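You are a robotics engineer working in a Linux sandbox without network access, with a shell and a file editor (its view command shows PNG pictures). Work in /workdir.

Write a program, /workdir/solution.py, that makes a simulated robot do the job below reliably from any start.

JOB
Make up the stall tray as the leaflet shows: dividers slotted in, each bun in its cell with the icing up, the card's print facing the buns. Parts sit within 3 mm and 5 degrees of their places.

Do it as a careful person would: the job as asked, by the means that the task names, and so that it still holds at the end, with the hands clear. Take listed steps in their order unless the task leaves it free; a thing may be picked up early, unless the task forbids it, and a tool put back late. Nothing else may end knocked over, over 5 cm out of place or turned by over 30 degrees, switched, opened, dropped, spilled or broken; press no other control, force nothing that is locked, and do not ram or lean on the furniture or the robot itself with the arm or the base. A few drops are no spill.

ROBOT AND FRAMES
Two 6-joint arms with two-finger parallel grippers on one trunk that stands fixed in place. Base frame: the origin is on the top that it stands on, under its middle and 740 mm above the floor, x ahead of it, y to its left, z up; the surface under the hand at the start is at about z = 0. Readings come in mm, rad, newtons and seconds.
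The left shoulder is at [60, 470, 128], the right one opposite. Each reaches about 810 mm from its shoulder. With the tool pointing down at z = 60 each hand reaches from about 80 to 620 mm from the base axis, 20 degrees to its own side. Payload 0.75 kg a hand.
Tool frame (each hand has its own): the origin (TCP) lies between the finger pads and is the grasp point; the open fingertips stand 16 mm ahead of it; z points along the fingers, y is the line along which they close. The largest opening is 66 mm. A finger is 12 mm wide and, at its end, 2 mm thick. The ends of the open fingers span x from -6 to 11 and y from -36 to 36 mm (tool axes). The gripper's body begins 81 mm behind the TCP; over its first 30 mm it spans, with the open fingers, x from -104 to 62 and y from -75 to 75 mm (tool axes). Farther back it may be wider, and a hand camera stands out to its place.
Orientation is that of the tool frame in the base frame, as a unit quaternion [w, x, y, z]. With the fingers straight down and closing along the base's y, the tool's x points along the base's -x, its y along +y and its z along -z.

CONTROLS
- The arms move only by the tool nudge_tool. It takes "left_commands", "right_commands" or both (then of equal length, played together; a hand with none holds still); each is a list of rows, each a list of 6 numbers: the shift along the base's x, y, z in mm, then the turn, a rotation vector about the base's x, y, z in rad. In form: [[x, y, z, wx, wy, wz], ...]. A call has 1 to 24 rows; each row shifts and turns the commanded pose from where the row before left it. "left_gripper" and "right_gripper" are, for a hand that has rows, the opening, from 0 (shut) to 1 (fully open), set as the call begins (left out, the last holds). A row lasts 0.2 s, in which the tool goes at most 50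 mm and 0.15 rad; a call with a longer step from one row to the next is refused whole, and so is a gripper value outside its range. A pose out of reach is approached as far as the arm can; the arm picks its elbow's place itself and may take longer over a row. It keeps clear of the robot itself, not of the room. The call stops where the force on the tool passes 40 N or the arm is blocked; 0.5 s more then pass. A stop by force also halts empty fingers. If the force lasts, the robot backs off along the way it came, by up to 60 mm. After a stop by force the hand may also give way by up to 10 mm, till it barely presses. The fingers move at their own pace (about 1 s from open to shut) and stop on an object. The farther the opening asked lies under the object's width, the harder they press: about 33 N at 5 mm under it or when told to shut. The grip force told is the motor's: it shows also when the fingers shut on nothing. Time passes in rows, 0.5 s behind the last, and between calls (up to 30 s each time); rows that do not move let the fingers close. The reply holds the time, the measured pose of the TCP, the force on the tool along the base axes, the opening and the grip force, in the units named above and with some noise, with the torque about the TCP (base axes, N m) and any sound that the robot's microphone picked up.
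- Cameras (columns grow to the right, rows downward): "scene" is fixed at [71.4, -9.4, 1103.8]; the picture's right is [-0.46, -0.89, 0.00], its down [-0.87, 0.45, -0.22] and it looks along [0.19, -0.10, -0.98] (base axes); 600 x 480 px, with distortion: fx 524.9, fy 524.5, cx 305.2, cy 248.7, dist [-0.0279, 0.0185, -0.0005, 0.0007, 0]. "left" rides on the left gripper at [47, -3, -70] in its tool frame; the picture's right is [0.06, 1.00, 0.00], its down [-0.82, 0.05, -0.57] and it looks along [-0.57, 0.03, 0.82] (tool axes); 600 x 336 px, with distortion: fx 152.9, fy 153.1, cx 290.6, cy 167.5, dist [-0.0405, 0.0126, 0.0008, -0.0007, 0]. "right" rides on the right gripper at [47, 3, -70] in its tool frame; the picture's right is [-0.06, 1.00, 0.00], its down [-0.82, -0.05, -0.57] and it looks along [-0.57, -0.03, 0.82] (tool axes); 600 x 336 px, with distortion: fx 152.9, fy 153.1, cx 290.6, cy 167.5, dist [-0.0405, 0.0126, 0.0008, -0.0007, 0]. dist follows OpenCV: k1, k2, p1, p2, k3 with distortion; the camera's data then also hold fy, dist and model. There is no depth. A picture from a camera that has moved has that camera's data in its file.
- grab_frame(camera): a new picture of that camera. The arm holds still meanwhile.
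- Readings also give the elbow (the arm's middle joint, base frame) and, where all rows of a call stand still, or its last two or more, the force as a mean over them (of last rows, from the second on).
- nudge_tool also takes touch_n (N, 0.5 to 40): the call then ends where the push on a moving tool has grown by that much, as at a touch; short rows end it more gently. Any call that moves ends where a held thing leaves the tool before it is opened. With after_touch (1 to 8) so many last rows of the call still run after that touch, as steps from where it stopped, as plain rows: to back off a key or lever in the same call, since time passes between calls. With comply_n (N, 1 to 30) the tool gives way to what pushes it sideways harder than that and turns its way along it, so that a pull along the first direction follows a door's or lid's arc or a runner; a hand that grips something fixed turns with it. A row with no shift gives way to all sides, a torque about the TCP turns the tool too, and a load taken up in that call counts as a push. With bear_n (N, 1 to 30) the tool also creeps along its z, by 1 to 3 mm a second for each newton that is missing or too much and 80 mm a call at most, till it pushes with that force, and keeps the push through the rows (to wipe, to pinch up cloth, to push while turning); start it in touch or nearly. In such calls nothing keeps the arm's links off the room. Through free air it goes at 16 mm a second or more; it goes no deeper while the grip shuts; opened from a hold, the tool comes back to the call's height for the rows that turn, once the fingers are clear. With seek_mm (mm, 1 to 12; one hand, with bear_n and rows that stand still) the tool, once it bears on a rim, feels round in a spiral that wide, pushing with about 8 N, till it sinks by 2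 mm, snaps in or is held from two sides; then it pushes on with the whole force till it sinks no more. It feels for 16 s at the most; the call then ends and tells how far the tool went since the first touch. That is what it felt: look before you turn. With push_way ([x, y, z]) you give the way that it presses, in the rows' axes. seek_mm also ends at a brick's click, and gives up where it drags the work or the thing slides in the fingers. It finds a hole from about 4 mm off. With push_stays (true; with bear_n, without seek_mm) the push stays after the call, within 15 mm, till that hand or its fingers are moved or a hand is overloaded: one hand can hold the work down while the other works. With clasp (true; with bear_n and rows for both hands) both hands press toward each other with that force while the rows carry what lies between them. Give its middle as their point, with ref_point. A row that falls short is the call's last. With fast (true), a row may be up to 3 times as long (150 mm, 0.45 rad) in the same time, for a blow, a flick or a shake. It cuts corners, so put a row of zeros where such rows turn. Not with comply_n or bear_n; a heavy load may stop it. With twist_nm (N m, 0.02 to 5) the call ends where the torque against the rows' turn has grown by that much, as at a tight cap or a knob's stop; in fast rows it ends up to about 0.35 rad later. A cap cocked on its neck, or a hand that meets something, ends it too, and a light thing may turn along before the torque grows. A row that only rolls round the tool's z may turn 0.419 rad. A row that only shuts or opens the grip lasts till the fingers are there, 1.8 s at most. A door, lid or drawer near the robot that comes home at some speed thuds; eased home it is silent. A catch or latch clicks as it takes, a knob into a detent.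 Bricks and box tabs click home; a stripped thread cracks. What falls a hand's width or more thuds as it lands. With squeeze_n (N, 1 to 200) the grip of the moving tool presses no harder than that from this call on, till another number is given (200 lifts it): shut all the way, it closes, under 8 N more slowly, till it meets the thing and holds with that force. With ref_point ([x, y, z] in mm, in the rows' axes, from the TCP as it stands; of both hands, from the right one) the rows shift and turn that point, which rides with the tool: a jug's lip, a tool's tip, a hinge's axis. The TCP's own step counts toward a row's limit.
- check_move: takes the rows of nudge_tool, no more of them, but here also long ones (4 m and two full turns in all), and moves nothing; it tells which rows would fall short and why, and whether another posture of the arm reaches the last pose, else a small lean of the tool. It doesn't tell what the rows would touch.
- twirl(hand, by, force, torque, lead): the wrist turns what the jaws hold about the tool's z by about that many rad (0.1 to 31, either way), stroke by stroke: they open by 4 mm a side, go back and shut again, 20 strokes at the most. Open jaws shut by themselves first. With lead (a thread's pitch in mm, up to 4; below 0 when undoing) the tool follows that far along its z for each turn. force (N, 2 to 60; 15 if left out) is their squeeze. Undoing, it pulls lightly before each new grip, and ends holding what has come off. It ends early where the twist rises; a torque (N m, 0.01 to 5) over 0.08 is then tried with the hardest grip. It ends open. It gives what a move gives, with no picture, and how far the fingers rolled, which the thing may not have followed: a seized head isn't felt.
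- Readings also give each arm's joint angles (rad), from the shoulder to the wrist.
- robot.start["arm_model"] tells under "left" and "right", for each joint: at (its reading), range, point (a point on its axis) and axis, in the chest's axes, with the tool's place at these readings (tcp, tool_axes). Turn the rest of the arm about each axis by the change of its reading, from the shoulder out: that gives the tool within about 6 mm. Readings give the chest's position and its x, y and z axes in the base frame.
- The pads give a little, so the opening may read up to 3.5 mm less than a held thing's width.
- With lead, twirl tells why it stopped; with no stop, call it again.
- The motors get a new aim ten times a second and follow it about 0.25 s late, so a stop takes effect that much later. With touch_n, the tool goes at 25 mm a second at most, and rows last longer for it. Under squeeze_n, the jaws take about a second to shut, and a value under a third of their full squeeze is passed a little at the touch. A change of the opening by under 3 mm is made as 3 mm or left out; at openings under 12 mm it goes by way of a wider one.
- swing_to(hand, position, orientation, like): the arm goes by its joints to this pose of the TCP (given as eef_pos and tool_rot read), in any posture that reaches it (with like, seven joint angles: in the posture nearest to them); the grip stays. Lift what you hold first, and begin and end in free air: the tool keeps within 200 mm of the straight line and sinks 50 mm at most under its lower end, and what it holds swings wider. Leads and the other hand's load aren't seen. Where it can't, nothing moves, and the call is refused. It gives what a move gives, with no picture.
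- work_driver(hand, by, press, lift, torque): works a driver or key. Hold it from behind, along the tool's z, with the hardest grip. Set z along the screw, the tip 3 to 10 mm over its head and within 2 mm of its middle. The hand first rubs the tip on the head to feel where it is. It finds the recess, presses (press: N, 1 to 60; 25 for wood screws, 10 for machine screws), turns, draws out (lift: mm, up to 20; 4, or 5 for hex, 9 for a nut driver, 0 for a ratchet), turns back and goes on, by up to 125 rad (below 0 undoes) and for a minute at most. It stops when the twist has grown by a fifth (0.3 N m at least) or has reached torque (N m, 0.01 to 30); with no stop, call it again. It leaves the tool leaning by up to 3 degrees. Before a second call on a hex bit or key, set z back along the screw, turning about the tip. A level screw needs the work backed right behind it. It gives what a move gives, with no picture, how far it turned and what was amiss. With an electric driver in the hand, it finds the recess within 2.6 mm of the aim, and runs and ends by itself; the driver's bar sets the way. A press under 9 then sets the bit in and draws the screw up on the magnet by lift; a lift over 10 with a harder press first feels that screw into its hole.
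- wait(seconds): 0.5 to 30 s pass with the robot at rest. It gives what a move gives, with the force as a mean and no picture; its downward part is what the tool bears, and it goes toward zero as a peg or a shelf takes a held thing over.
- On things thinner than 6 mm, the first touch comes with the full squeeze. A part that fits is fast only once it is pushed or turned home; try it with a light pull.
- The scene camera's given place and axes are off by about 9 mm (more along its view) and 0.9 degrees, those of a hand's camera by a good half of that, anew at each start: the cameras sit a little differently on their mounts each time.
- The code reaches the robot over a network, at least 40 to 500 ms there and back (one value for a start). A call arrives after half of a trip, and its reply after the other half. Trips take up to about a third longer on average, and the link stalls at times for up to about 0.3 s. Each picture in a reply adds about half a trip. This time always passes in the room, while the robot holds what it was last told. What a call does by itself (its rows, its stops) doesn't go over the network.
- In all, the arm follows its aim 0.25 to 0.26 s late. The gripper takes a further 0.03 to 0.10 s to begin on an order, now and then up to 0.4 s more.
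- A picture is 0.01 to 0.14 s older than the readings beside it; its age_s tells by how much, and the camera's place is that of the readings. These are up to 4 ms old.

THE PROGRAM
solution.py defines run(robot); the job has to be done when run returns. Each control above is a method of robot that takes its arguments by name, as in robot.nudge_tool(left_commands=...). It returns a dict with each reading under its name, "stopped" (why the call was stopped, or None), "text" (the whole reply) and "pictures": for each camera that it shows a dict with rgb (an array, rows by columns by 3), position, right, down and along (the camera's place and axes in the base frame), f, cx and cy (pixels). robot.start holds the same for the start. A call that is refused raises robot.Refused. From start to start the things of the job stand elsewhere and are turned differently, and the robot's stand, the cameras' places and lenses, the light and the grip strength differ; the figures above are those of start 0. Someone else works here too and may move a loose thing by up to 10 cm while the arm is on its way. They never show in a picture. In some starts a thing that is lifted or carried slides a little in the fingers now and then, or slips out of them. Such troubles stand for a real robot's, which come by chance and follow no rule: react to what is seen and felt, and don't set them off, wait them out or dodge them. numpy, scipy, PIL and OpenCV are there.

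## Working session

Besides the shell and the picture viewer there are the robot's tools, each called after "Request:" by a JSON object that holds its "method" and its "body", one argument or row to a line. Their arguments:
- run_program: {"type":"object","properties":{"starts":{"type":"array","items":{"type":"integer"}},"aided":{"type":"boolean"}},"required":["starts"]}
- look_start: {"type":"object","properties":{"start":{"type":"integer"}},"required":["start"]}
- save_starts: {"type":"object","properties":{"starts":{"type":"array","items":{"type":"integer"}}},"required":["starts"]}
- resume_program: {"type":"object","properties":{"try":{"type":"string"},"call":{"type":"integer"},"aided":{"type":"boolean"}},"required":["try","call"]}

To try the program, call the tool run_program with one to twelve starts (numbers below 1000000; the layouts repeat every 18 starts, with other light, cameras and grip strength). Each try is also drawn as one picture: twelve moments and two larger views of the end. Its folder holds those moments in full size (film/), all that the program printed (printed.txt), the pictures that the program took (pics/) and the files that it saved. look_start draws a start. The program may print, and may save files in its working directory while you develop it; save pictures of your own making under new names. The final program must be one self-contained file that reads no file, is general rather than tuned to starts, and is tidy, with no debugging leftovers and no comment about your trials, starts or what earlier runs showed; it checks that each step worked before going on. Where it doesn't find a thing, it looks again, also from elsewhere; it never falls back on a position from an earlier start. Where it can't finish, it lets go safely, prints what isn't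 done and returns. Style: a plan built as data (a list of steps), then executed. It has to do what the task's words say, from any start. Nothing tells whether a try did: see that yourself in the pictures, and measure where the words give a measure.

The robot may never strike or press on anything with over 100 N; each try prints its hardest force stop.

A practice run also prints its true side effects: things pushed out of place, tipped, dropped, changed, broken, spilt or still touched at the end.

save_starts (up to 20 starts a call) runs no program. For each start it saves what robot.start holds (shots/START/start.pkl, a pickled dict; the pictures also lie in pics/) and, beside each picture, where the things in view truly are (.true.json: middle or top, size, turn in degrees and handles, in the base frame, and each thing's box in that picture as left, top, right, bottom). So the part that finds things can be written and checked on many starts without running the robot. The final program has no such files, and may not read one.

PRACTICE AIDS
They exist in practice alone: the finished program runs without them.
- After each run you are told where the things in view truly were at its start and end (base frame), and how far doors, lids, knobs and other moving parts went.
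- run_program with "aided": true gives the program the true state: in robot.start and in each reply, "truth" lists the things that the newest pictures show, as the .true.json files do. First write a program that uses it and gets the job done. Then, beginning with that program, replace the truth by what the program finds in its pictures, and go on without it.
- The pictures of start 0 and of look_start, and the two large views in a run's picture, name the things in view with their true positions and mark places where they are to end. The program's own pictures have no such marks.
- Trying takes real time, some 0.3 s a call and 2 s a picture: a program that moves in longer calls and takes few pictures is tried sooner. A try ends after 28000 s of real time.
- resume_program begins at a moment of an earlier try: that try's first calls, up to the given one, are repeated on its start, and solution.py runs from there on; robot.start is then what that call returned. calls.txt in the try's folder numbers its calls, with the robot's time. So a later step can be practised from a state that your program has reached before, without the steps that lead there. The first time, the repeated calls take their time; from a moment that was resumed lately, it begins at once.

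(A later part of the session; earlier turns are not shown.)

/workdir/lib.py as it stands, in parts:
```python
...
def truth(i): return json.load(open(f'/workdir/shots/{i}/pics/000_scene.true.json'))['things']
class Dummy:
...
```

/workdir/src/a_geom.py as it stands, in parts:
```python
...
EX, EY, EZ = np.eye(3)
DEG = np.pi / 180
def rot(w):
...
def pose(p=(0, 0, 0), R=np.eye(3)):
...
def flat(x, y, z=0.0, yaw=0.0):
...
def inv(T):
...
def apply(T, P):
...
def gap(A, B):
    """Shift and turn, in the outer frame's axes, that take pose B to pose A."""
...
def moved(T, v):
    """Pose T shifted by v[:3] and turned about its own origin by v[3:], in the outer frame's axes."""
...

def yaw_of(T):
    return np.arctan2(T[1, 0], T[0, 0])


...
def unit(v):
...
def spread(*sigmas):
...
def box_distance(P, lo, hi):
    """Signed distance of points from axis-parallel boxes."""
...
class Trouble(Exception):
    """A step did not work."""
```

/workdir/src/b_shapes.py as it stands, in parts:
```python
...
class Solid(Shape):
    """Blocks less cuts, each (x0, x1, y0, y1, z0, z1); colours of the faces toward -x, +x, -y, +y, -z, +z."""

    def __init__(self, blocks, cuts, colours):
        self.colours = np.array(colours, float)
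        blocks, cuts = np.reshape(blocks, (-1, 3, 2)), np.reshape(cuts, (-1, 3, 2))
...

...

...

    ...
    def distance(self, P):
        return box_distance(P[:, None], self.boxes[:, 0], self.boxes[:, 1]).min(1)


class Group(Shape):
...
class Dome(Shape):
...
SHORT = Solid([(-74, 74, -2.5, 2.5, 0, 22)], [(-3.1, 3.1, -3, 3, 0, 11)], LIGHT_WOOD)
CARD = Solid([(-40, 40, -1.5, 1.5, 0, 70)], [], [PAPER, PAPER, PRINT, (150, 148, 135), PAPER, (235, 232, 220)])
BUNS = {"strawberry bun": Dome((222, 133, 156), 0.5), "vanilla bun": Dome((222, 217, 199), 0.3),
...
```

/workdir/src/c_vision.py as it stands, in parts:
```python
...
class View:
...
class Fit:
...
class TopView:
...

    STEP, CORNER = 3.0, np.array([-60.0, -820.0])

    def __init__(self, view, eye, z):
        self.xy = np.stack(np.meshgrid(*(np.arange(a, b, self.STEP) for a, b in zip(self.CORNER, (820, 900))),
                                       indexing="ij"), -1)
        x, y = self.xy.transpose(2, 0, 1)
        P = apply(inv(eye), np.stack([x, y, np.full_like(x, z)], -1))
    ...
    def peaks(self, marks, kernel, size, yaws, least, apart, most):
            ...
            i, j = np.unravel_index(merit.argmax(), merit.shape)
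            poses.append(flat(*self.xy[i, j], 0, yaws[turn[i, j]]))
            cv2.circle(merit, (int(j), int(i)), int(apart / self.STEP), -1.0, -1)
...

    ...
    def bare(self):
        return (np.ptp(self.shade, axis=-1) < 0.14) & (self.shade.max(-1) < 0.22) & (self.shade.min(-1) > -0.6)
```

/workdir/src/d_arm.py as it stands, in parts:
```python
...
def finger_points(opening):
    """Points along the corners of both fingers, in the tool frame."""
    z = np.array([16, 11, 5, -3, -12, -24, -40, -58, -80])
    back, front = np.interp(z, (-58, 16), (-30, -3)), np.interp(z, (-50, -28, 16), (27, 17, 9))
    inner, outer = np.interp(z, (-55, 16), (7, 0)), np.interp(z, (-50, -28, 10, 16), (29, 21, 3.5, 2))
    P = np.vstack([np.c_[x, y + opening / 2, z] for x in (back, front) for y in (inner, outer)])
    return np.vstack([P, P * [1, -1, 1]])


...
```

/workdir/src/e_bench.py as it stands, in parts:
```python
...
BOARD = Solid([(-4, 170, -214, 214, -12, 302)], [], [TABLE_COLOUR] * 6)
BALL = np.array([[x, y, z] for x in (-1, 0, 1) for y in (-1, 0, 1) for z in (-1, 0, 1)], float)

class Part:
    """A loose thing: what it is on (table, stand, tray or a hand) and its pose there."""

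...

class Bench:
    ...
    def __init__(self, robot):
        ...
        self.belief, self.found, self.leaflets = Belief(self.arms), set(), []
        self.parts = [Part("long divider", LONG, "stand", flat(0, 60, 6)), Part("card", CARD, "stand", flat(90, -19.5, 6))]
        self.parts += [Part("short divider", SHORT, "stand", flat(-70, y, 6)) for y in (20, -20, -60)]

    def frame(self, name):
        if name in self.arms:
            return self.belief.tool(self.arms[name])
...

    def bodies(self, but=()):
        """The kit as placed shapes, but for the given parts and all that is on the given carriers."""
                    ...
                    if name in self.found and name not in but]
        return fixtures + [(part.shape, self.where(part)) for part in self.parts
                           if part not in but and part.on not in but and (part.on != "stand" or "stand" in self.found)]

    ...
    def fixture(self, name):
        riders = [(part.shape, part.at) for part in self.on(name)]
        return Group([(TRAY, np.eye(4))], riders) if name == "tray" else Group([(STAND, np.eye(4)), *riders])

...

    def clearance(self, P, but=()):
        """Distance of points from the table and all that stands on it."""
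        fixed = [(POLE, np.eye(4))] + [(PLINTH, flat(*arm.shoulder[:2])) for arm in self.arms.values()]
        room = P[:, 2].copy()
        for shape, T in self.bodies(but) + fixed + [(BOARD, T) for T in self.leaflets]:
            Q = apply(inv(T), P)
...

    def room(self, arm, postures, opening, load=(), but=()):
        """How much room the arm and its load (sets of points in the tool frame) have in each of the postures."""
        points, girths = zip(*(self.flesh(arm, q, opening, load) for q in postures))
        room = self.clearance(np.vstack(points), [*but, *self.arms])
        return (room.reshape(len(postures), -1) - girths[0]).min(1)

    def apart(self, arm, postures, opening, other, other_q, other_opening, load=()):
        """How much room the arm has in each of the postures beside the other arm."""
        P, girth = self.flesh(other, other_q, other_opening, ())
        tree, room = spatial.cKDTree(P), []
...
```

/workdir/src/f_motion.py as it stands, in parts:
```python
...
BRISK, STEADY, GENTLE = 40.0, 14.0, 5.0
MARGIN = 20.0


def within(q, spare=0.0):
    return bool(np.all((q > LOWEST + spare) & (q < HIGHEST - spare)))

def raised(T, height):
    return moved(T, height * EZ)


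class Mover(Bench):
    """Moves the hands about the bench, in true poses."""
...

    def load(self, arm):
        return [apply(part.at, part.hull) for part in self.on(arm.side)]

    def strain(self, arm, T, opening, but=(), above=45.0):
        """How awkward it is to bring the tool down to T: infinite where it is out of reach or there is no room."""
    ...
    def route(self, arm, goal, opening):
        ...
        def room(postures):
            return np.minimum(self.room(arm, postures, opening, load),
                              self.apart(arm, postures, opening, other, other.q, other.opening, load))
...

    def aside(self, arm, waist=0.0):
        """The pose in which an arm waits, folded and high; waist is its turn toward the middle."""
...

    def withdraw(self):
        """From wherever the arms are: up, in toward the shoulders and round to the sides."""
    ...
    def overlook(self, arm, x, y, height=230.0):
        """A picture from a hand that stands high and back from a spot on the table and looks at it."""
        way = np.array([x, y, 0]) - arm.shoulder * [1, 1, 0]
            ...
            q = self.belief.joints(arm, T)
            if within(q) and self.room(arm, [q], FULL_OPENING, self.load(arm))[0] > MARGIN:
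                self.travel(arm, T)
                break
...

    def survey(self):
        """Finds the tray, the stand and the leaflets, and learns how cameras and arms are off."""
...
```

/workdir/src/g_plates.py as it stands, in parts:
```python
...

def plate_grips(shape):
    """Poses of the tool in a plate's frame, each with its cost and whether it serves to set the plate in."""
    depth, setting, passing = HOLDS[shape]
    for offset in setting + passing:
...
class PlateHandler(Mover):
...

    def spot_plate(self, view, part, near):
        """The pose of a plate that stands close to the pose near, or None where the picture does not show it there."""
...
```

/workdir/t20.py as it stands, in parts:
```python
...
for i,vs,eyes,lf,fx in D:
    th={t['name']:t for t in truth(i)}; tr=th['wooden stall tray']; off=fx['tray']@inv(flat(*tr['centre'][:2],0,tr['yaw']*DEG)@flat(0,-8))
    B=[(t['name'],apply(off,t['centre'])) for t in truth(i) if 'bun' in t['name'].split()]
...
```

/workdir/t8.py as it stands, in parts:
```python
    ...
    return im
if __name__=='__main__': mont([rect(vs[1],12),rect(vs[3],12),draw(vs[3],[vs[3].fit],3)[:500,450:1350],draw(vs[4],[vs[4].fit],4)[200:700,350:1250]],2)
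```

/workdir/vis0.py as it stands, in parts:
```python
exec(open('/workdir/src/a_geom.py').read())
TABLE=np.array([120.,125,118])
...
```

View /workdir/v/a.png

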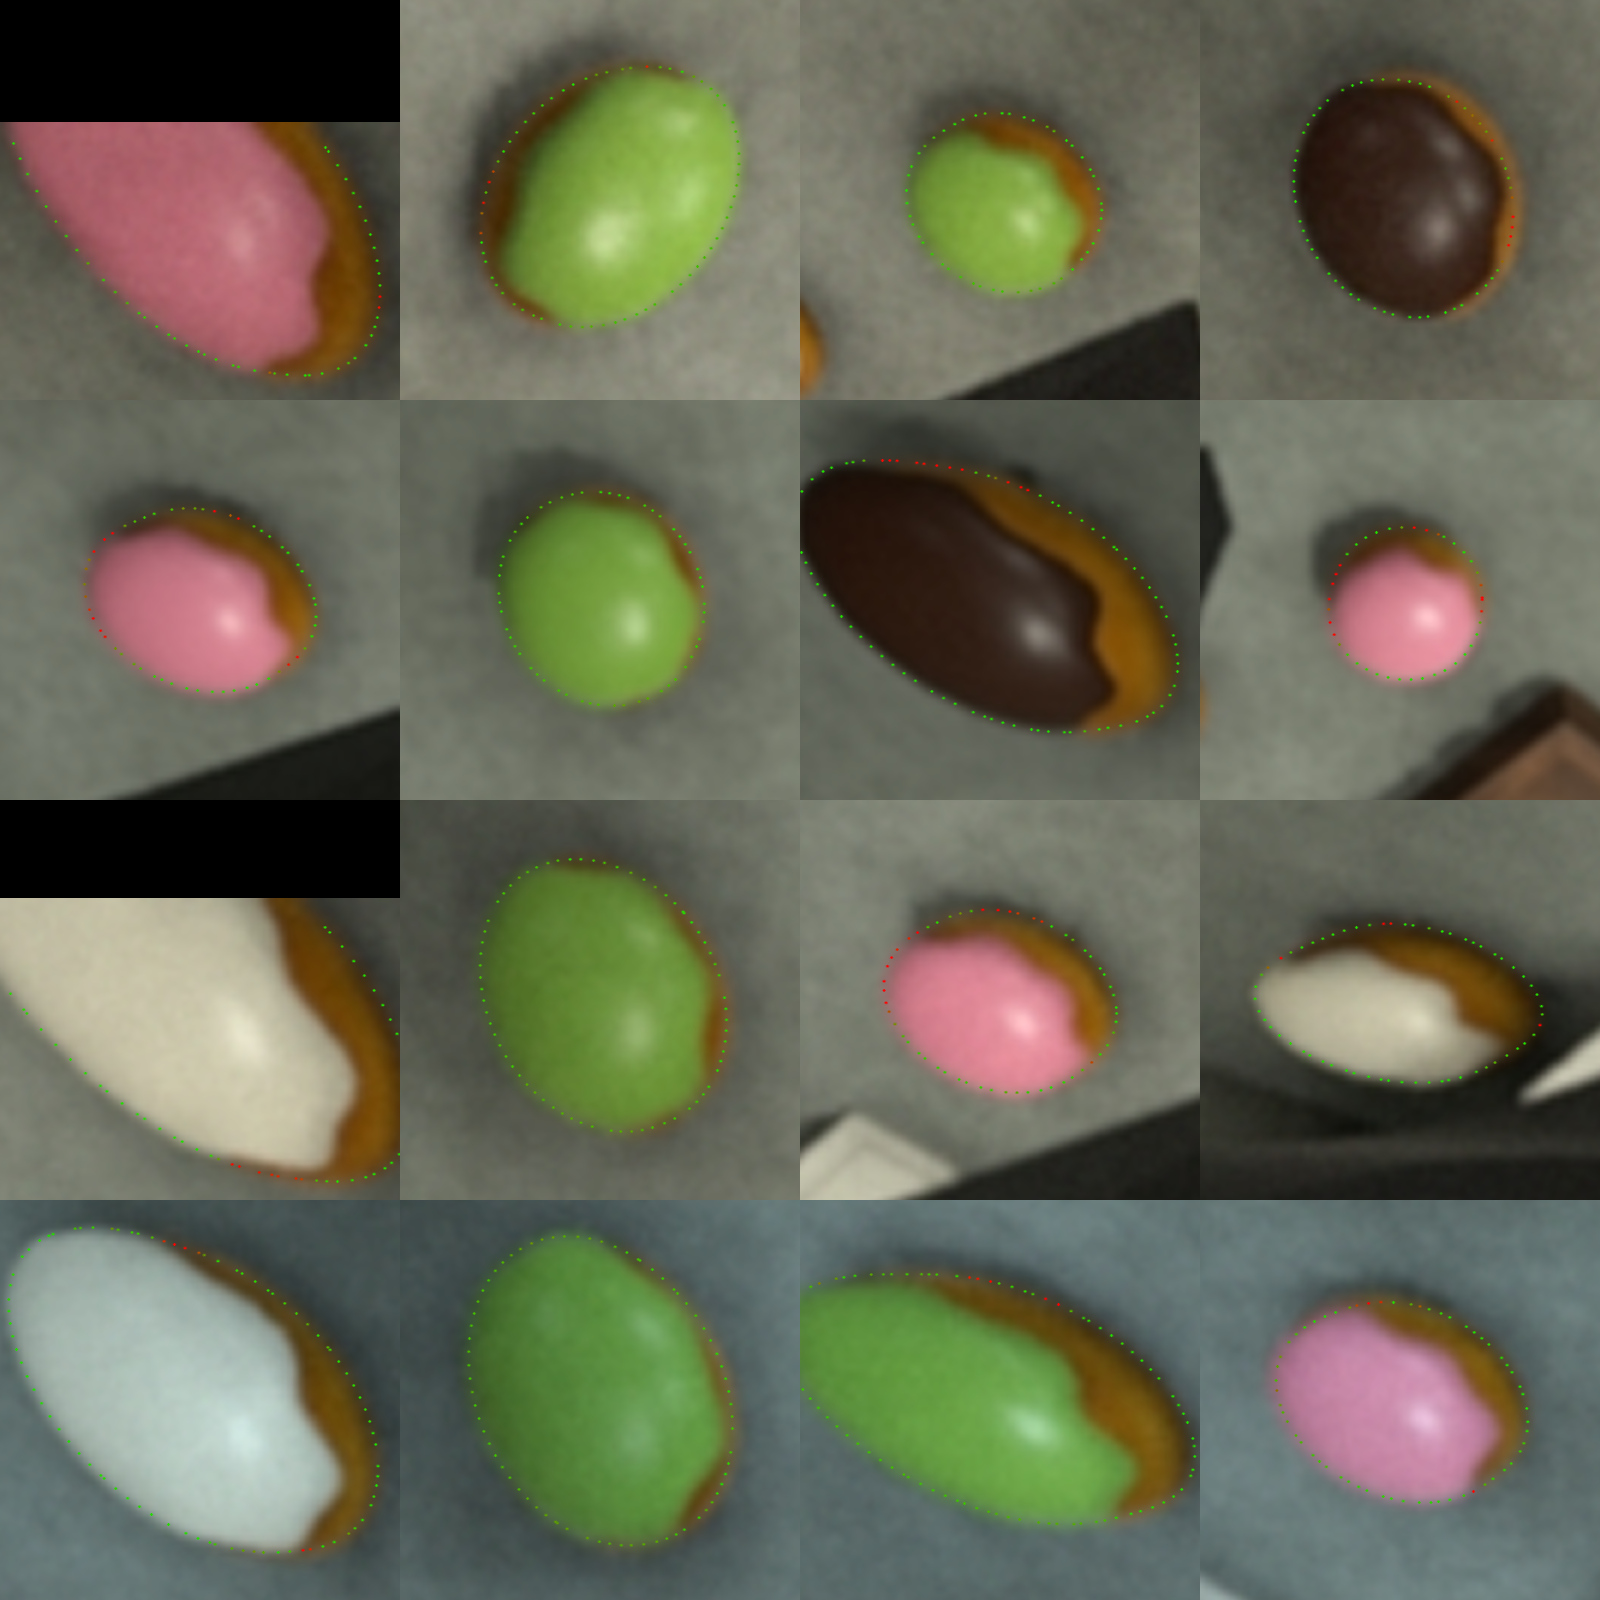

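```bash
cd /workdir; python3 - <<'E'
def sub(p,*pairs):
    s=open(p).read()
    for a,b in pairs:
        assert s.count(a)==1,(p,a,s.count(a)); s=s.replace(a,b)
    open(p,'w').write(s)
sub('src/d_arm.py',
('''    """Points along the corners of both fingers, in the tool frame."""
    z = np.array([16, 11, 5, -3, -12, -24, -40, -58, -80])''','''    """Points on both fingers, in the tool frame."""
    z = np.array([16, 11, 5, -3, -12, -22, -32, -44, -58, -70, -80])'''),
('''    P = np.vstack([np.c_[x, y + opening / 2, z] for x in (back, front) for y in (inner, outer)])''',
 '''    P = np.vstack([np.c_[x, y + opening / 2, z] for x in np.linspace(back, front, 4) for y in (inner, outer)])'''))
sub('src/b_shapes.py',
('''    def __init__(self, blocks, cuts, colours):
        self.colours = np.array(colours, float)''','''    def __init__(self, blocks, cuts, colours, berth=0.0):
        self.colours, self.berth = np.array(colours, float), berth'''),
('''self.boxes[:, 0], self.boxes[:, 1]).min(1)
''','''self.boxes[:, 0], self.boxes[:, 1]).min(1) - self.berth
'''),
('''colours of the faces toward -x, +x, -y, +y, -z, +z."""''','''colours of the faces toward -x, +x, -y, +y, -z, +z.

    The arms keep a berth from it besides their own."""'''),
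('''PAPER, (235, 232, 220)])''','''PAPER, (235, 232, 220)], 4)'''))
sub('src/c_vision.py',
('''    STEP, CORNER = 3.0, np.array([-60.0, -820.0])

    def __init__(self, view, eye, z):
        self.xy = np.stack(np.meshgrid(*(np.arange(a, b, self.STEP) for a, b in zip(self.CORNER, (820, 900))),
                                       indexing="ij"), -1)
        x, y = self.xy.transpose(2, 0, 1)''','''    STEP = 3.0
    XY = np.stack(np.meshgrid(np.arange(-60, 820, STEP), np.arange(-820, 900, STEP), indexing="ij"), -1)

    def __init__(self, view, eye, z):
        x, y = self.XY.transpose(2, 0, 1)'''),
('flat(*self.xy[i, j], 0','flat(*self.XY[i, j], 0'),
('''        return (np.ptp(self.shade, axis=-1) < 0.14) & (self.shade.max(-1) < 0.22) & (self.shade.min(-1) > -0.6)''',
'''        grey = (np.ptp(self.shade, axis=-1) < 0.14) & (self.shade.max(-1) < 0.22) & (self.shade.min(-1) > -0.6)
        return grey & self.seen'''))
sub('src/e_bench.py',
('''BALL = np''','''CLUTTER_HEIGHT = 100.0
BALL = np'''),
('''"""A loose thing: what it is on (table, stand, tray or a hand) and its pose there."""''','''"""A loose thing: what it is on (table, stand, tray or a hand; "lost" if that is not known) and its pose there."""'''),
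('''for y in (20, -20, -60)]
''','''for y in (20, -20, -60)]
        self.parts += [Part(name, shape, "lost", None) for name, shape in BUNS.items() for _ in range(2)]
        self.charted, self.to_clutter = np.zeros(TopView.XY.shape[:2], bool), None
'''),
('''        return fixtures + [(part.shape, self.where(part)) for part in self.parts
                           if part not in but and part.on not in but and (part.on != "stand" or "stand" in self.found)]''',
'''        carriers = [name for name in ("table", *self.found, *self.arms) if name not in but]
        return fixtures + [(part.shape, self.where(part)) for part in self.parts
                           if part.on in carriers and part not in but]'''),
('''        riders = [(part.shape, part.at) for part in self.on(name)]
        return Group([(TRAY, np.eye(4))], riders) if name == "tray" else Group([(STAND, np.eye(4)), *riders])''',
'''        plates, buns = ([(part.shape, part.at) for part in self.on(name) if isinstance(part.shape, kind)]
                        for kind in (Solid, Dome))
        return Group([(TRAY if name == "tray" else STAND, np.eye(4)), *plates], buns)'''),
('''    def clearance(self, P, but=()):''','''    def find_print(self, view):
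        """Turns the card on the stand round, in thought, if its print proves to be on the other face."""
        for card in (part for part in self.on("stand") if part.shape is CARD and "stand" in self.found):
            T = inv(self.belief.eye(view)) @ self.where(card)
            P, facing = apply(T, [[x, 0, z] for x in range(-20, 21, 5) for z in range(30, 61, 5)]), inv(T)[:3, 3]
            if view.shows(P).all() and abs(unit(facing)[1]) > 0.25:
                _, green, blue = view.colours(view.project(P)[None])[0].T + 4
                if (np.median(green / blue) > 1.6) != (facing[1] < 0):
                    card.at = card.at @ flat(0, 0, 0, np.pi)

    def find_buns(self, view):
        """Brings the places of the loose buns up to date from all that the picture shows of them."""
        eye = self.belief.eye(view)
        top, boards = TopView(view, eye, 28), [(LEAFLET, inv(eye) @ T) for T in self.leaflets]
        for name, shape in BUNS.items():
            loose = [part for part in self.parts if part.name == name and part.on in ("table", "lost")]
            known = [self.where(part)[:2, 3] for part in self.parts
                     if isinstance(part.shape, Dome) and part not in loose and part.on != "lost"]
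            others, pairs = self.others(view, loose) + boards, []
            for spot in top.buns(shape) if loose else ():
                fit = Fit(view, shape, inv(eye) @ raised(spot, shape.HALF_HEIGHT), BUN_DOUBT, others, NEAR)
                T = pose((eye @ fit.T)[:3, 3])
                if fit.score > 0.52 and fit.count > 25 and all(np.linalg.norm(T[:2, 3] - xy) > 35 for xy in known):
                    pairs += [(140 - fit.score if part.on == "lost" else np.linalg.norm(gap(T, part.at)[:2]), part, T)
                              for part in loose]
            while pairs and min(pair[0] for pair in pairs) < 140:
                _, part, T = min(pairs, key=lambda pair: pair[0])
                part.on, part.at = "table", T
                pairs = [pair for pair in pairs if pair[1] is not part and pair[2] is not T]

    def chart(self, view):
        """Notes where the table is bare or bears the kit; on all the rest something may stand."""
        self.charted |= TopView(view, self.belief.eye(view), 0).bare()
        ground = np.dstack([TopView.XY, np.zeros(self.charted.shape)])
        for shape, T in self.bodies(self.arms):
            self.charted |= box_distance(apply(inv(T), ground), *shape.bounds) < 40
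        clutter = ndimage.binary_opening(~self.charted, np.ones((5, 5)))
        self.to_clutter = ndimage.distance_transform_edt(~clutter) * TopView.STEP

    def leeway(self, P):
        """Distance of points from where unknown things may stand."""
        cells = (P[:, :2] - TopView.XY[0, 0]).T / TopView.STEP
        aside = 0 if self.to_clutter is None else ndimage.map_coordinates(self.to_clutter, cells, order=0)
        return np.hypot(aside, np.maximum(P[:, 2] - CLUTTER_HEIGHT, 0)) - np.maximum(CLUTTER_HEIGHT - P[:, 2], 0) * (aside == 0)

    def clearance(self, P, but=()):'''),
('''    def room(self, arm, postures, opening, load=(), but=()):
        """How much room the arm and its load (sets of points in the tool frame) have in each of the postures."""
        points, girths = zip(*(self.flesh(arm, q, opening, load) for q in postures))
        room = self.clearance(np.vstack(points), [*but, *self.arms])
''','''    def room(self, arm, postures, opening, load=(), but=(), wary=False):
        """How much room the arm and its load (sets of points in the tool frame) have in each of the postures.

        Wary, it also counts on unknown things, and on a bun anywhere on the table."""
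        points, girths = zip(*(self.flesh(arm, q, opening, load) for q in postures))
        P = np.vstack(points)
        room = self.clearance(P, [*but, *self.arms])
        if wary:
            room = np.min([room, self.leeway(P), P[:, 2] - 2 * Dome.HALF_HEIGHT + 8], axis=0)
'''),
('''        P, girth = self.flesh(other, other_q, other_opening, ())''','''        P, girth = self.flesh(other, other_q, other_opening, self.load(other) if other_q is other.q else ())'''),
('''    def bodies(self, but=()):''','''    def load(self, arm):
        return [apply(part.at, part.hull) for part in self.on(arm.side)]

    def bodies(self, but=()):'''),
('''CLUTTER_HEIGHT = 100.0
''','''CLUTTER_HEIGHT = 100.0
BUN_DOUBT = spread(8, 8, 3, 0.001, 0.001, 0.001)
'''))
sub('src/a_geom.py',('''def yaw_of(T):''','''def raised(T, height):
    return moved(T, height * EZ)


def yaw_of(T):'''))
s=open('src/f_motion.py').read()
sub('src/f_motion.py',
('''def raised(T, height):
    return moved(T, height * EZ)


''',''),
('''    def load(self, arm):
        return [apply(part.at, part.hull) for part in self.on(arm.side)]

''',''),
('''np.minimum(self.room(arm, postures, opening, load),''','''np.minimum(self.room(arm, postures, opening, load, wary=True),'''),
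(s[s.index('    def aside(self'):s.index('    def withdraw(')],'''    def rise(self, arm, height, speed=STEADY):
        self.glide(arm, raised(self.frame(arm.side), height), speed)

    def aside(self, arm):
        """The pose in which an arm waits at its own side: folded and high, or level and low with a load."""
        spot, load = arm.shoulder * [1, 1, 0] + 190 * EX, self.load(arm)
        for height in range(90, 290, 20) if load else ():
            T = tool_pose(spot + (70, 0, height), 0)
            if self.room(arm, [self.belief.joints(arm, T)], arm.opening, load, wary=True)[0] > MARGIN:
                return T
        return tool_pose(spot + 290 * EZ, 0)

    def park(self, arm):
        if np.linalg.norm(gap(self.frame(arm.side), self.aside(arm))[:3]) > 60:
            self.travel(arm, self.aside(arm))

'''),
('''self.room(arm, [q], FULL_OPENING, self.load(arm))[0] > MARGIN:
                self.travel(arm, T)''','''self.room(arm, [q], FULL_OPENING)[0] > MARGIN:
                self.travel(arm, T, FULL_OPENING)'''),
('''"""A picture from a hand that stands''','''"""A picture from an empty hand that stands'''),
(s[s.index('    def survey(self'):],'''    def find_fixtures(self, view):
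        """Sights the tray and the stand, searching for each that is not at its place; gives those that were seen."""
        return {name for name in ("tray", "stand")
                if name in self.found and self.sight(view, name) is not None or self.search(view, name)}

    def get_bearings(self):
        """Finds the tray, the stand and the leaflets, and learns how cameras and arms are off."""
        self.withdraw()
        views = [self.look("scene")]
        self.find_fixtures(views[0])
        self.find_leaflets(views[0])
        for arm in self.arms.values():
            side, fingers_found = np.sign(arm.shoulder[1]), False
            for x, y in LOOKOUTS[:4]:
                view = self.overlook(arm, x, side * y)
                fingers_found = fingers_found or self.find_fingers(view)
                if fingers_found:
                    views.append(view)
                    if ("stand" if side > 0 else "tray") in self.find_fixtures(view):
                        break
            if not fingers_found:
                raise Trouble(f"the {arm.side} camera does not show its fingers")
            self.park(arm)
        if len(self.found) < 2:
            raise Trouble("the tray or the stand was not found")
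        self.find_leaflets(views[0])
        for view in views:
            self.find_print(view)
            self.find_buns(view)
            self.chart(view)
'''),
('''MARGIN = 20.0
''','''MARGIN = 20.0
# Spots that a hand looks at in search of things: x, and y toward the hand's own side.
LOOKOUTS = ((340, 170), (260, 0), (400, 330), (380, -50), (300, 560), (120, 240), (560, 330), (480, 600), (130, 680))
'''))
s=open('src/g_plates.py').read()
s=s[:s.index('    def spot_plate(')]+'''    def spot_plate(self, view, part, near, doubt):
        """The pose of a plate that is close to the pose near, or None where the picture does not show it there."""
        eye = self.belief.eye(view)
        fit = Fit(view, part.shape, inv(eye) @ near, doubt, self.others(view, [part]), NEAR)
        if fit.score < 0.45:
            fit = best_fit(view, part.shape, inv(eye) @ near, doubt, self.others(view, [part]))
        return eye @ fit.T if fit.score > 0.45 and fit.count > 25 else None

    def track(self, view, part):
        """Brings the pose of a plate in the fingers up to date."""
        arm = self.arms[part.on]
        guess, doubt = inv(arm.mount) @ part.at, part.doubt + SLIDE_DOUBT
        fit = Fit(view, part.shape, guess, doubt, self.others(view, [part]), NEAR)
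        if fit.score < 0.4:
            raise Trouble(f"the {part.name} is not seen in the fingers")
        part.at, part.doubt = arm.mount @ fit.T, np.linalg.inv(np.linalg.inv(doubt) + fit.info)

    def pinch(self, arm, part, T):
        """Shuts the fingers on the plate, which is at T."""
        arm.set_opening(0, squeeze_n=200)
        if not holds(arm, part):
            arm.set_opening(PLATE_OPENING)
            raise Trouble(f"the fingers did not shut on the {part.name}")
        at = inv(self.frame(arm.side)) @ T
        square = rot(np.cross(at[:3, 1], EY * np.sign(at[1, 1])))
        at = pose(TIP, square) @ pose(-TIP) @ at
        part.on, part.at, part.doubt = arm.side, moved(at, -EY * at[1, 3]), GRIP_DOUBT

    def grasp_plate(self, arm, part, G):
        """Brings the open fingers down over the plate by sight and shuts them."""
        depth, fixed = HOLDS[part.shape][0], part.on in self.found
        self.travel(arm, raised(self.where(part) @ G, depth + 45), PLATE_OPENING)
        for height in (depth + 10, 0):
            view = self.look(arm.side)
            carrier = self.sight(view, part.on) if fixed else self.frame(part.on)
            T = None if carrier is None else self.spot_plate(view, part, carrier @ part.at, STAND_DOUBT if fixed else AIR_DOUBT)
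            if T is None:
                raise Trouble(f"the {part.name} is not where it was")
            self.glide(arm, raised(T @ G, height), STEADY if height else GENTLE)
        self.pinch(arm, part, T)

    def take_plate(self, arm, part, G):
        self.park(self.other(arm))
        self.grasp_plate(arm, part, G)
        self.rise(arm, 42, GENTLE)
        self.track(self.look(arm.side), part)

    def hand_over(self, part, taker, G, meeting):
        giver = self.arms[part.on]
        self.park(taker)
        self.travel(giver, meeting @ inv(part.at))
        self.track(self.look(giver.side), part)
        self.grasp_plate(taker, part, G)
        giver.set_opening(PLATE_OPENING)
        self.glide(giver, self.frame(giver.side) @ pose(-40 * EZ))
        self.park(giver)
        self.track(self.look(taker.side), part)

    def misfit(self, part, goal):
        """Where the ends of the plate's lower edge are against those of its goal, in the goal's axes."""
        ends = np.outer(part.shape.bounds[:, 0], EX)
        return apply(inv(goal) @ self.where(part), ends) - ends

    def see_tray(self, view):
        tray = self.sight(view, "tray")
        if tray is None:
            raise Trouble("the tray is not where it was")
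        return tray

    def line_up(self, arm, part, seat):
        """Brings the plate just over its slots by sight; gives the seat's pose as last seen."""
        for turn in range(5):
            view = self.look(arm.side)
            self.track(view, part)
            goal = self.see_tray(view) @ seat
            off = np.abs(self.misfit(part, raised(goal, RIM - FLOOR + 7))).max(0)
            if turn == 4 or np.all(off < (1.2, 0.9, 5)):
                return goal
            self.glide(arm, raised(goal, RIM - FLOOR + 7) @ inv(part.at), GENTLE)

    def sink(self, arm, part, goal):
        """Lowers the plate into its slots, wiggling it more and more where it rests; tells whether it got home."""
        arm.follow(self.line(arm, raised(goal, -4) @ inv(part.at), 2.5))
        for sway in (0.9, 1.5, 2.1):
            height = self.misfit(part, goal)[:, 2].mean()
            if height < 4:
                break
            t, half = np.arange(20), part.shape.bounds[1, 0]
            size = sway * np.minimum(np.minimum(t + 1, 19 - t) / 3, 1)
            wiggle = np.c_[size * np.sin(0.9 * t), size * np.sin(1.4 * t), np.maximum(height - 7 - t, -7),
                           size * np.sin(0.55 * t) / half]
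            arm.follow(np.array([self.belief.joints(arm, goal @ flat(*row) @ inv(part.at)) for row in wiggle]))
        self.belief.loosen("tray", 3, 0.7 * DEG)
        return self.misfit(part, goal)[:, 2].mean() < 7

    def check_plate(self, arm, part, seat):
        """Looks from beside the plate whether it sits in its seat."""
        here, across = self.frame(arm.side), (self.frame("tray") @ seat)[:3, 1]
        sides = [moved(here, way * 45 * across + 25 * EZ) for way in (1, -1)]
        self.travel(arm, min([*sides, raised(here, 25)], key=lambda T: min(self.strain(arm, T, arm.opening, above=0), 9)
                             + 4 * (T[0, 3] == here[0, 3])))
        view, part.on = self.look(arm.side), "lost"
        tray = self.see_tray(view)
        T = self.spot_plate(view, part, tray @ seat, SEAT_DOUBT)
        if T is None:
            raise Trouble(f"the {part.name} is not seen in the tray")
        part.on, part.at = "tray", inv(tray) @ T
        if np.abs(self.misfit(part, self.frame("tray") @ seat)).max() > 2.5:
            raise Trouble(f"the {part.name} does not sit in its slots")
        part.at = seat

    def slot_in(self, part, place):
        """The whole step for a divider or the card."""
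        seats = [place] if part.shape is CARD else [place, place @ flat(0, 0, 0, np.pi)]
        giver, first, arm, second, seat, meeting = self.plan_plate(part, seats)
        if part.on not in self.arms:
            self.take_plate(giver, part, first)
        if meeting is not None:
            self.hand_over(part, arm, second, meeting)
        self.travel(arm, raised(self.frame("tray") @ seat, RIM - FLOOR + 25) @ inv(part.at))
        for _ in range(3):
            goal = self.line_up(arm, part, seat)
            if self.sink(arm, part, goal):
                break
            self.glide(arm, raised(goal, RIM - FLOOR + 20) @ inv(part.at), GENTLE)
        else:
            raise Trouble(f"the {part.name} does not go into its slots")
        arm.set_opening(14)
        part.on, part.at = "tray", seat
        self.rise(arm, HOLDS[part.shape][0] + 22)
        self.check_plate(arm, part, seat)
'''
s=s.replace('''

def plate_grips(shape):''','''STAND_DOUBT = spread(1.5, 1, 0.3, 0.3 * DEG, 0.1 * DEG, 0.6 * DEG)
AIR_DOUBT = spread(3, 3, 2, 1 * DEG, 1 * DEG, 1.5 * DEG)
SEAT_DOUBT = spread(1.5, 1, 3, 1 * DEG, 2 * DEG, 0.5 * DEG)


def holds(arm, part):
    """Whether the opening is that of fingers shut on the part."""
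    width = np.ptp(part.shape.bounds[:, 1])
    return max(width - 8, 0.3 * width) < arm.opening < 1.1 * width + 2


def plate_grips(shape):''')
open('src/g_plates.py','w').write(s)
E
cat > src/h_buns.py <<'E'


# ---------------------------------------------------------------- buns

BUN_SQUEEZE, BUN_OPENING = 4.0, 64.0
BUN_HOLD = np.array([3.0, 0.0, 7.0])
BUN_GRIPS = [(2 * abs(lean), tool_pose((0, 0, 0), 0, lean) @ pose(-BUN_HOLD))
             for lean in np.array([0, 10, 20, 30, 40, -10, -20]) * DEG]
HOVER = 58.0


class BunHandler(PlateHandler):
    """Takes the buns from the table to their cells."""

    def best_turn(self, arm, G, spot, part):
        """The least strain of a grip on a bun whose middle is at the spot, and the bun's turn that goes with it."""
        turns = [flat(*spot, yaw_of(self.frame("tray")) + turn) for turn in np.arange(0, 360, 15) * DEG]
        return min(((self.strain(arm, T @ G, BUN_OPENING - 2, [part], HOVER), T) for T in turns),
                   key=lambda option: option[0])

    def best_carry(self, arm, part, start, goal):
        """The cost, the hand, the grip and the bun's poses at both ends, to carry it between two spots."""
        best = (np.inf, arm, None, None, None)
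        for cost, G in BUN_GRIPS if start is not None else [(0, inv(part.at))]:
            if cost + 1 < best[0]:
                setting, there = self.best_turn(arm, G, goal, part)
                taking, here = self.best_turn(arm, G, start, part) if start is not None and setting < np.inf else (0, None)
                best = min(best, (cost + taking + setting, arm, G, here, there), key=lambda option: option[0])
        return best

    def free_spots(self, but):
        """Spots on the bare table with room round them, those first that both arms reach best."""
        spots = np.array(list(itertools.product(range(110, 480, 15), range(-400, 401, 15), [Dome.HALF_HEIGHT])))
        room = np.minimum(self.clearance(spots, [*but, *self.arms], floor=False), self.leeway(spots))
        far = np.max([np.linalg.norm(spots - arm.shoulder, axis=1) for arm in self.arms.values()], axis=0)
        order, chosen = np.argsort(far - 3 * np.minimum(room, 70)), []
        for spot in spots[order[room[order] > 42]]:
            if all(np.linalg.norm(spot - other) > 50 for other in chosen):
                chosen.append(spot)
        return chosen[:8]

    def plan_bun(self, part, cell):
        """The next carry: to the cell, or else to a spot from which the other hand gets it there. Tells which."""
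        start = None if part.on in self.arms else self.where(part)[:3, 3]
        arms = [self.arms[part.on]] if part.on in self.arms else self.arms.values()
        options = [(*self.best_carry(arm, part, start, cell), True) for arm in arms]
        for spot in self.free_spots([part]):
            if min(option[0] for option in options) < 7:
                break
            for arm in arms:
                cost, *carry = self.best_carry(arm, part, start, spot)
                if cost < np.inf:
                    options.append((cost + 2 + self.best_carry(self.other(arm), part, spot, cell)[0], *carry, False))
        cost, *plan = min(options, key=lambda option: option[0])
        if cost == np.inf:
            raise Trouble(f"no grip takes the {part.name} to its cell")
        return plan

    def spot_bun(self, view, part, near, doubt):
        """The pose of a bun that is close to the pose near, or None where the picture does not show it there."""
        eye, doubt = self.belief.eye(view), spread(*doubt, 0.001, 0.001, 0.001)
        fit = best_fit(view, part.shape, inv(eye) @ near, doubt, self.others(view, [part]), good=0.55)
        return eye @ fit.T if fit.score > 0.4 and fit.count > 25 else None

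    def track_bun(self, view, part):
        T = self.spot_bun(view, part, self.where(part), (1.5, 0.3, 1))
        if T is None:
            raise Trouble(f"the {part.name} is not seen in the fingers")
        part.at = inv(self.frame(part.on)) @ T

    def take_bun(self, arm, part, G, T):
        self.park(self.other(arm))
        self.travel(arm, raised(T @ G, HOVER), FULL_OPENING)
        for height in (32, 0):
            view, before = self.look(arm.side), T
            if height:
                self.find_buns(view)
            T = self.spot_bun(view, part, pose(self.where(part)[:3, 3], T[:3, :3]), (3, 3, 2))
            if T is None:
                part.on = "lost"
                raise Trouble(f"the {part.name} is not where it was")
            part.on, part.at = "table", T
            if np.linalg.norm(gap(T, before)[:2]) > 25 or self.room(arm, [self.belief.joints(arm, T @ G)], BUN_OPENING - 4, (), [part])[0] < -3:
                raise Trouble(f"the {part.name} or its neighbour has been moved")
            self.glide(arm, raised(T @ G, height), STEADY if height else GENTLE)
        arm.set_opening(0, squeeze_n=BUN_SQUEEZE)
        if not holds(arm, part):
            arm.set_opening(FULL_OPENING)
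            raise Trouble(f"the fingers did not shut on the {part.name}")
        at = inv(self.frame(arm.side)) @ T
        part.on, part.at = arm.side, moved(at, -EY * at[1, 3])
        self.rise(arm, 45)
        self.track_bun(self.look(arm.side), part)

    def release_bun(self, arm, part, carrier, at):
        arm.set_opening(BUN_OPENING)
        part.on, part.at = carrier, at
        self.rise(arm, 38, GENTLE)

    def set_down(self, arm, part, T):
        self.travel(arm, raised(T, 45) @ inv(part.at))
        self.track_bun(self.look(arm.side), part)
        self.glide(arm, raised(T, -1.5) @ inv(part.at), GENTLE)
        self.release_bun(arm, part, "table", T)

    def set_in_cell(self, arm, part, place):
        """Lowers the bun into its cell by sight, lifts and lands it again till it is in the middle, and lets go."""
        def seen_off():
            view = self.look(arm.side)
            self.track_bun(view, part)
            goal = self.see_tray(view) @ place
            return goal, gap(self.where(part), goal)[:3] * [1, 1, 0]

        self.travel(arm, raised(self.frame("tray") @ place, HOVER) @ inv(part.at))
        (goal, off), drift = seen_off(), np.zeros(3)
        for height in (28, 7, 7, 7):
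            self.glide(arm, raised(goal, height) @ inv(part.at), GENTLE)
            goal, off = seen_off()
            self.glide(arm, moved(goal, -drift - 1.5 * EZ) @ inv(part.at), GENTLE)
            goal, off = seen_off()
            drift = np.clip(drift + 0.5 * off, -2, 2)
            if np.linalg.norm(off) < 1.4:
                break
        self.release_bun(arm, part, "tray", place)
        self.check_bun(self.look(arm.side), part, place, 2.3)

    def check_bun(self, view, part, place, slack):
        tray = self.see_tray(view)
        T = self.spot_bun(view, part, tray @ place, (2, 2, 0.3))
        if T is None:
            part.on = "lost"
            raise Trouble(f"the {part.name} is not seen in its cell")
        part.at = inv(tray) @ T
        if np.linalg.norm(gap(part.at, place)[:2]) > slack:
            raise Trouble(f"the {part.name} is not in the middle of its cell")

    def fill(self, part, place):
        """The whole step for a bun."""
        for _ in range(3):
            arm, G, here, there, direct = self.plan_bun(part, (self.frame("tray") @ place)[:3, 3])
            turn = rot(EZ * (yaw_of(there) - yaw_of(self.frame("tray"))))
            if here is not None:
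                self.take_bun(arm, part, G, here)
            if direct:
                return self.set_in_cell(arm, part, pose(place[:3, 3], turn))
            self.set_down(arm, part, there)
        raise Trouble(f"the {part.name} does not get to its cell")
E
cat > src/i_job.py <<'E'


# ---------------------------------------------------------------- the job

def cell(column, row):
    return flat((column - 1.5) * PITCH, row * PITCH / 2, FLOOR + Dome.HALF_HEIGHT)


BACK, FRONT = 1, -1
# The leaflet's steps in their order: what to do, with which part, and that part's place in the tray's frame.
PLAN = [
    ("slot_in", "long divider", flat(0, 0, FLOOR)),
    ("slot_in", "short divider", flat(-PITCH, 0, FLOOR, np.pi / 2)),
    ("slot_in", "short divider", flat(0, 0, FLOOR, np.pi / 2)),
    ("slot_in", "short divider", flat(PITCH, 0, FLOOR, np.pi / 2)),
    ("slot_in", "card", flat(0, 83.5, FLOOR)),
    ("fill", "strawberry bun", cell(0, BACK)),
    ("fill", "vanilla bun", cell(1, BACK)),
    ("fill", "pandan bun", cell(2, BACK)),
    ("fill", "chocolate bun", cell(3, BACK)),
    ("fill", "pandan bun", cell(0, FRONT)),
    ("fill", "chocolate bun", cell(1, FRONT)),
    ("fill", "strawberry bun", cell(2, FRONT)),
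    ("fill", "vanilla bun", cell(3, FRONT)),
]
ATTEMPTS = 6


class Worker(BunHandler):
    """Works through the plan, and takes stock and tries again where a step did not work."""

    def __init__(self, robot):
        super().__init__(robot)
        self.chosen, self.done = {}, set()

    def choose(self, number):
        """The part for a step: the one it has begun with, else the nearest of its kind that is not spoken for."""
        _, name, place = PLAN[number]
        if number not in self.chosen or self.chosen[number].on in ("table", "lost"):
            taken = [part for other, part in self.chosen.items() if other != number]
            goal = self.frame("tray") @ place
            self.chosen[number] = min((part for part in self.parts if part.name == name and part not in taken),
                                      key=lambda part: np.inf if part.on == "lost" else np.linalg.norm(gap(self.where(part), goal)[:2]))
        if self.chosen[number].on == "lost":
            raise Trouble(f"the {name} is not found")
        return self.chosen[number]

    def get_clear(self):
        """Raises the hands out of the work, and notes what they no longer hold."""
        for arm in self.arms.values():
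            for part in self.on(arm.side):
                if not holds(arm, part):
                    part.on = "lost"
            lowest = self.flesh(arm, arm.q, arm.opening, self.load(arm))[0][:, 2].min()
            if lowest < 50:
                self.rise(arm, 58 - lowest, GENTLE)

    def take_stock(self, wanted):
        """Looks the table over, from more and more places till the tray and a wanted part are seen."""
        def note(view):
            seen.update(self.find_fixtures(view))
            self.find_buns(view)
            self.chart(view)
            return "tray" in seen and any(part.name == wanted and part.on not in ("lost", "tray") for part in self.parts)

        seen = set()
        self.get_clear()
        for arm in self.arms.values():
            self.park(arm)
        if note(self.look("scene")):
            return
        for arm in (arm for arm in list(self.arms.values())[::-1] if not self.on(arm.side)):
            for x, y in LOOKOUTS:
                if note(self.overlook(arm, x, np.sign(arm.shoulder[1]) * y)):
                    return
            self.park(arm)

    def carry_out(self, number):
        action, name, place = PLAN[number]
        for attempt in range(ATTEMPTS):
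            try:
                if attempt:
                    self.take_stock(name)
                getattr(self, action)(self.choose(number), place)
                return self.done.add(number)
            except (Trouble, self.robot.Refused) as trouble:
                print(f"step {number + 1}: {trouble}")
        raise Trouble(f"step {number + 1} did not work")

    def finish(self):
        self.get_clear()
        for arm in self.arms.values():
            self.park(arm)


def run(robot):
    worker = Worker(robot)
    try:
        worker.get_bearings()
        for number in range(len(PLAN)):
            worker.carry_out(number)
    except (Trouble, robot.Refused) as trouble:
        print("stopped:", trouble)
    worker.finish()
    left = [f"{name} (step {number + 1})" for number, (_, name, _) in enumerate(PLAN) if number not in worker.done]
    print("not done: " + ", ".join(left) if left else "the tray is made up")
E
python3 - <<'E'
p='/workdir/src/e_bench.py'; s=open(p).read()
s=s.replace("def clearance(self, P, but=()):","def clearance(self, P, but=(), floor=True):").replace("        room = P[:, 2].copy()\n","        room = P[:, 2].copy() if floor else np.full(len(P), np.inf)\n")
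open(p,'w').write(s)
E
cat > t18.py <<'E'
from lib import *
def setup(i,cls):
    b=cls(Dummy(start(i))); th={t['name']:t for t in truth(i)}; tr=th['wooden stall tray']; l=th['long divider']
    b.belief.put('tray',flat(*tr['centre'][:2],0,tr['yaw']*DEG)@flat(0,-8)); b.belief.put('stand',flat(*l['centre'][:2],0,l['yaw']*DEG)@flat(0,-60)); b.found={'tray','stand'}
    lf=th.get('leaflet'); foot={6:(556,-165),9:(500,-72),10:(523,-235)}.get(i) or (lf['centre'][0]-96,lf['centre'][1])
    b.leaflets=[flat(*foot)@LEAFLET_LEAN]
    for t in truth(i):
        if t['name'] in BUNS:
            p=next(p for p in b.on('lost') if p.name==t['name']); p.on,p.at='table',flat(*t['centre'])
    for a in b.arms.values(): a.q=a.inverse(b.aside(a))
    b.to_clutter=np.full(b.charted.shape,200.)
    return b
def desc(G): return '%s%+d/%+d'%('+' if G[0,0]<0 else '-',apply(G,TIP)[0],round(np.degrees(np.arcsin(G[2,0]))*-1))
if __name__=='__main__':
  for i in map(int,sys.argv[1:]):
    b=setup(i,Worker); o=[]; t=time.time()
    for n,(act,name,seat) in enumerate(PLAN):
        part=b.choose(n)
        try:
          if act=='slot_in':
            g,G,s,H,seat,M=b.plan_plate(part,[seat] if part.shape is CARD else[seat,seat@flat(0,0,0,np.pi)])
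            o.append(g.side[0]+desc(G)+('' if M is None else '>'+s.side[0]+desc(H)))
          else:
            w=''
            for k in range(3):
                arm,G,here,there,direct=b.plan_bun(part,(b.frame('tray')@seat)[:3,3]); w+=arm.side[0]+desc(G).split('/')[1]+':%.1f,%.1f'%(b.strain(arm,here@G,62,[part],HOVER),b.strain(arm,there@G,62,[part],HOVER))
                if direct: break
                part.at=there; w+='@%d,%d>'%tuple(there[:2,3])
            o.append(w)
        except Trouble as e: o.append('NONE')
        part.on,part.at='tray',seat
    print(i,'%.0fs'%(time.time()-t),'  '.join(o),flush=True)
E
(python3 t18.py 0 1 2 3 4 5 6 7 8 > o1.txt & python3 t18.py 9 10 11 12 13 14 15 16 17 > o2.txt; wait); cat o1.txt o2.txt
```

```text
0 6s l++40/+0  l+-30/+0  l+-30/+0  l+-30/+0  l+-14/+0  r+0:0.0,1.4  r+0:0.0,1.6  r-20:0.0,1.7  r+20:0.1,1.2  r+0:0.0,1.4  r+0:0.0,1.4  r+0:0.0,1.4  r+10:0.0,1.3
1 7s l++40/+0  l+-30/+0  l+-30/+0  l+-30/+0  l-+14/+20  r+20:0.0,1.6  r+0:0.0,0.0@125,5>l+30:0.4,1.4  r+0:0.0,1.5  r+0:0.0,1.4  r+30:0.3,2.6  r+20:0.0,2.6  r+20:0.1,1.5  r-10:0.0,1.7
2 6s l++40/+0  l+-30/+0  l+-30/+0  l+-30/+10  l+-14/+10  r+30:0.2,2.2  l+10:0.1,1.3  r+10:0.0,1.3  r+0:0.0,1.4  r+30:0.3,1.6  r-10:0.0,1.6  r+0:0.0,1.4  r+0:0.0,1.4
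3 7s l++40/+0  l+-30/+0  l+-30/+0  l+-30/+10  l+-14/+20  r+0:0.0,0.0@260,5>l+0:0.0,1.4  r+0:0.0,0.0@260,5>l+10:0.0,1.3  r+30:0.0,1.3  r+10:0.0,1.2  r+0:0.0,0.0@125,5>l+0:0.0,1.4  r+30:0.3,1.4  r+20:0.0,1.2  r+0:0.0,1.4
4 7s l++40/+0  l+-30/+0  l+-30/+0  l+-30/+0  l+-14/+10  r+0:0.0,0.0@125,5>l+0:0.0,1.4  r+30:0.2,2.2  r+20:0.5,1.1  r+10:0.0,1.2  r+0:0.0,0.0@125,5>l+0:0.0,1.4  l+0:0.0,1.4  r+10:0.0,1.3  r+0:0.0,1.4
5 7s l++40/+0  l+-30/+0  l+-30/+0  l+-30/+0  l+-14/+0  r+10:0.0,1.3  r+0:0.0,1.4  r+0:0.0,1.5  r+0:0.0,1.4  r+30:0.1,1.5  r+20:0.3,1.6  r+10:0.0,1.7  r+10:0.0,1.4
6 5s l--95/+0>r++40/-10  l+-30/+20  l+-30/+10  l+-30/+10  l--29/-30>r-+14/+40  r+0:0.0,1.4  r+0:0.0,1.4  r+0:0.0,1.5  r+0:0.0,1.4  r+0:0.0,1.4  r+0:0.0,1.4  r+0:0.0,1.4  r-20:0.4,1.5
7 4s l++40/+0  l+-30/+0  l+-30/+0  l+-30/+10  l+-14/+20  l+0:0.0,1.4  l+10:0.0,1.2  r+20:0.0,1.3  r+10:0.0,1.3  l+30:1.4,1.3  r+30:0.3,1.5  r+10:0.0,1.4  r+0:0.0,1.4
8 5s l++40/+0  l+-30/+0  l+-30/+0  l+-30/+30  l+-14/+30  r+30:0.4,1.9  r-20:0.0,1.7  r+10:0.0,1.3  r+0:0.0,1.4  r+20:0.1,1.9  l+0:0.0,1.4  r+0:0.0,1.4  r+0:0.0,1.4
9 6s l++40/+0  l+-30/+0  l+-30/+10  l++60/-10>r+-30/+40  l+-14/+20  r+20:0.0,1.5  r+30:0.2,1.3  r+10:0.0,1.3  r+0:0.0,1.4  r+10:0.0,1.5  r+0:0.0,1.4  r+0:0.0,1.4  r+0:0.0,1.4
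10 7s l+-40/+30  l--61/-20>r-+30/+30  l--61/-30>r-+30/+20  l--61/-20>r-+30/+30  l--29/-30>r-+14/+40  r+10:0.0,1.2  r+0:0.0,1.5  r+0:0.0,1.5  r+0:0.0,1.4  r+0:0.0,1.4  r+0:0.0,1.4  r+0:0.0,1.4  r+0:0.0,1.4
11 6s l++40/+0  l+-30/+0  l+-30/+0  l+-30/+20  l+-14/+30  l+0:0.0,1.4  l+10:0.0,1.3  r+20:0.1,1.1  r+20:0.1,1.1  r+0:0.0,0.0@125,5>l+0:0.0,1.4  r+30:0.3,1.5  r+10:0.0,1.3  r+0:0.0,1.4
12 7s l++40/+0  l+-30/+0  l+-30/+0  l+-30/+0  l+-14/+10  l+0:0.0,1.4  r+0:0.0,0.0@215,5>l+10:0.0,1.3  r+20:0.1,1.7  r+10:0.0,1.2  r+0:0.0,0.0@215,5>l+0:0.0,1.4  l+0:0.0,1.4  r+20:0.0,1.2  r+0:0.0,1.4
13 8s l++40/+0  l+-30/+20  l+-30/+0  l+-30/+0  l+-14/+0  r+0:0.0,1.4  r+0:0.0,2.4  r+0:0.0,0.0@125,5>l+0:0.0,1.5  l+0:0.0,1.4  r+10:0.0,1.3  r+20:0.1,1.4  r+0:0.0,0.0@125,5>l+10:0.1,1.3  r+0:1.2,0.0@125,5>l+0:0.0,1.4
14 5s l++40/-10  l+-30/+0  l+-30/+20  l++60/-10>r+-30/+40  l+-14/+40  r+30:0.3,2.3  r+30:0.1,1.3  r+10:0.0,1.2  r+0:0.0,1.4  r+30:0.1,1.5  r+10:0.0,1.3  r+0:0.0,1.4  r+0:0.0,1.4
15 7s l++40/+0  l+-30/+0  l+-30/+0  l+-30/+0  l+-14/+0  l+30:0.1,1.5  r+30:0.3,1.7  r+30:0.3,1.9  r+0:0.0,0.1@110,5>l+0:0.1,1.6  r+0:0.0,1.5  r+10:0.1,1.4  r+10:0.0,1.6  r+20:0.0,1.3
16 8s l++40/+0  l+-30/+0  l+-30/+0  l+-30/+10  l+-14/+10  r+0:0.0,0.0@125,5>l+0:0.0,1.4  r+0:0.0,0.0@125,5>l+10:0.1,1.3  r+20:0.0,1.5  r+10:0.0,1.3  r+0:0.0,0.0@125,5>l+0:0.0,1.4  r+30:0.3,1.4  r+10:0.0,1.3  r+0:0.0,1.4
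17 6s l++40/+0  l+-30/+0  l+-30/+0  l+-30/+20  l+-14/+20  r+0:0.0,0.0@125,5>l+0:0.0,1.4  r+30:0.1,1.4  r+10:0.0,1.3  r+0:0.0,1.4  r+30:0.1,1.8  r+20:0.0,1.2  r+0:0.0,1.4  r+0:0.0,1.4
```

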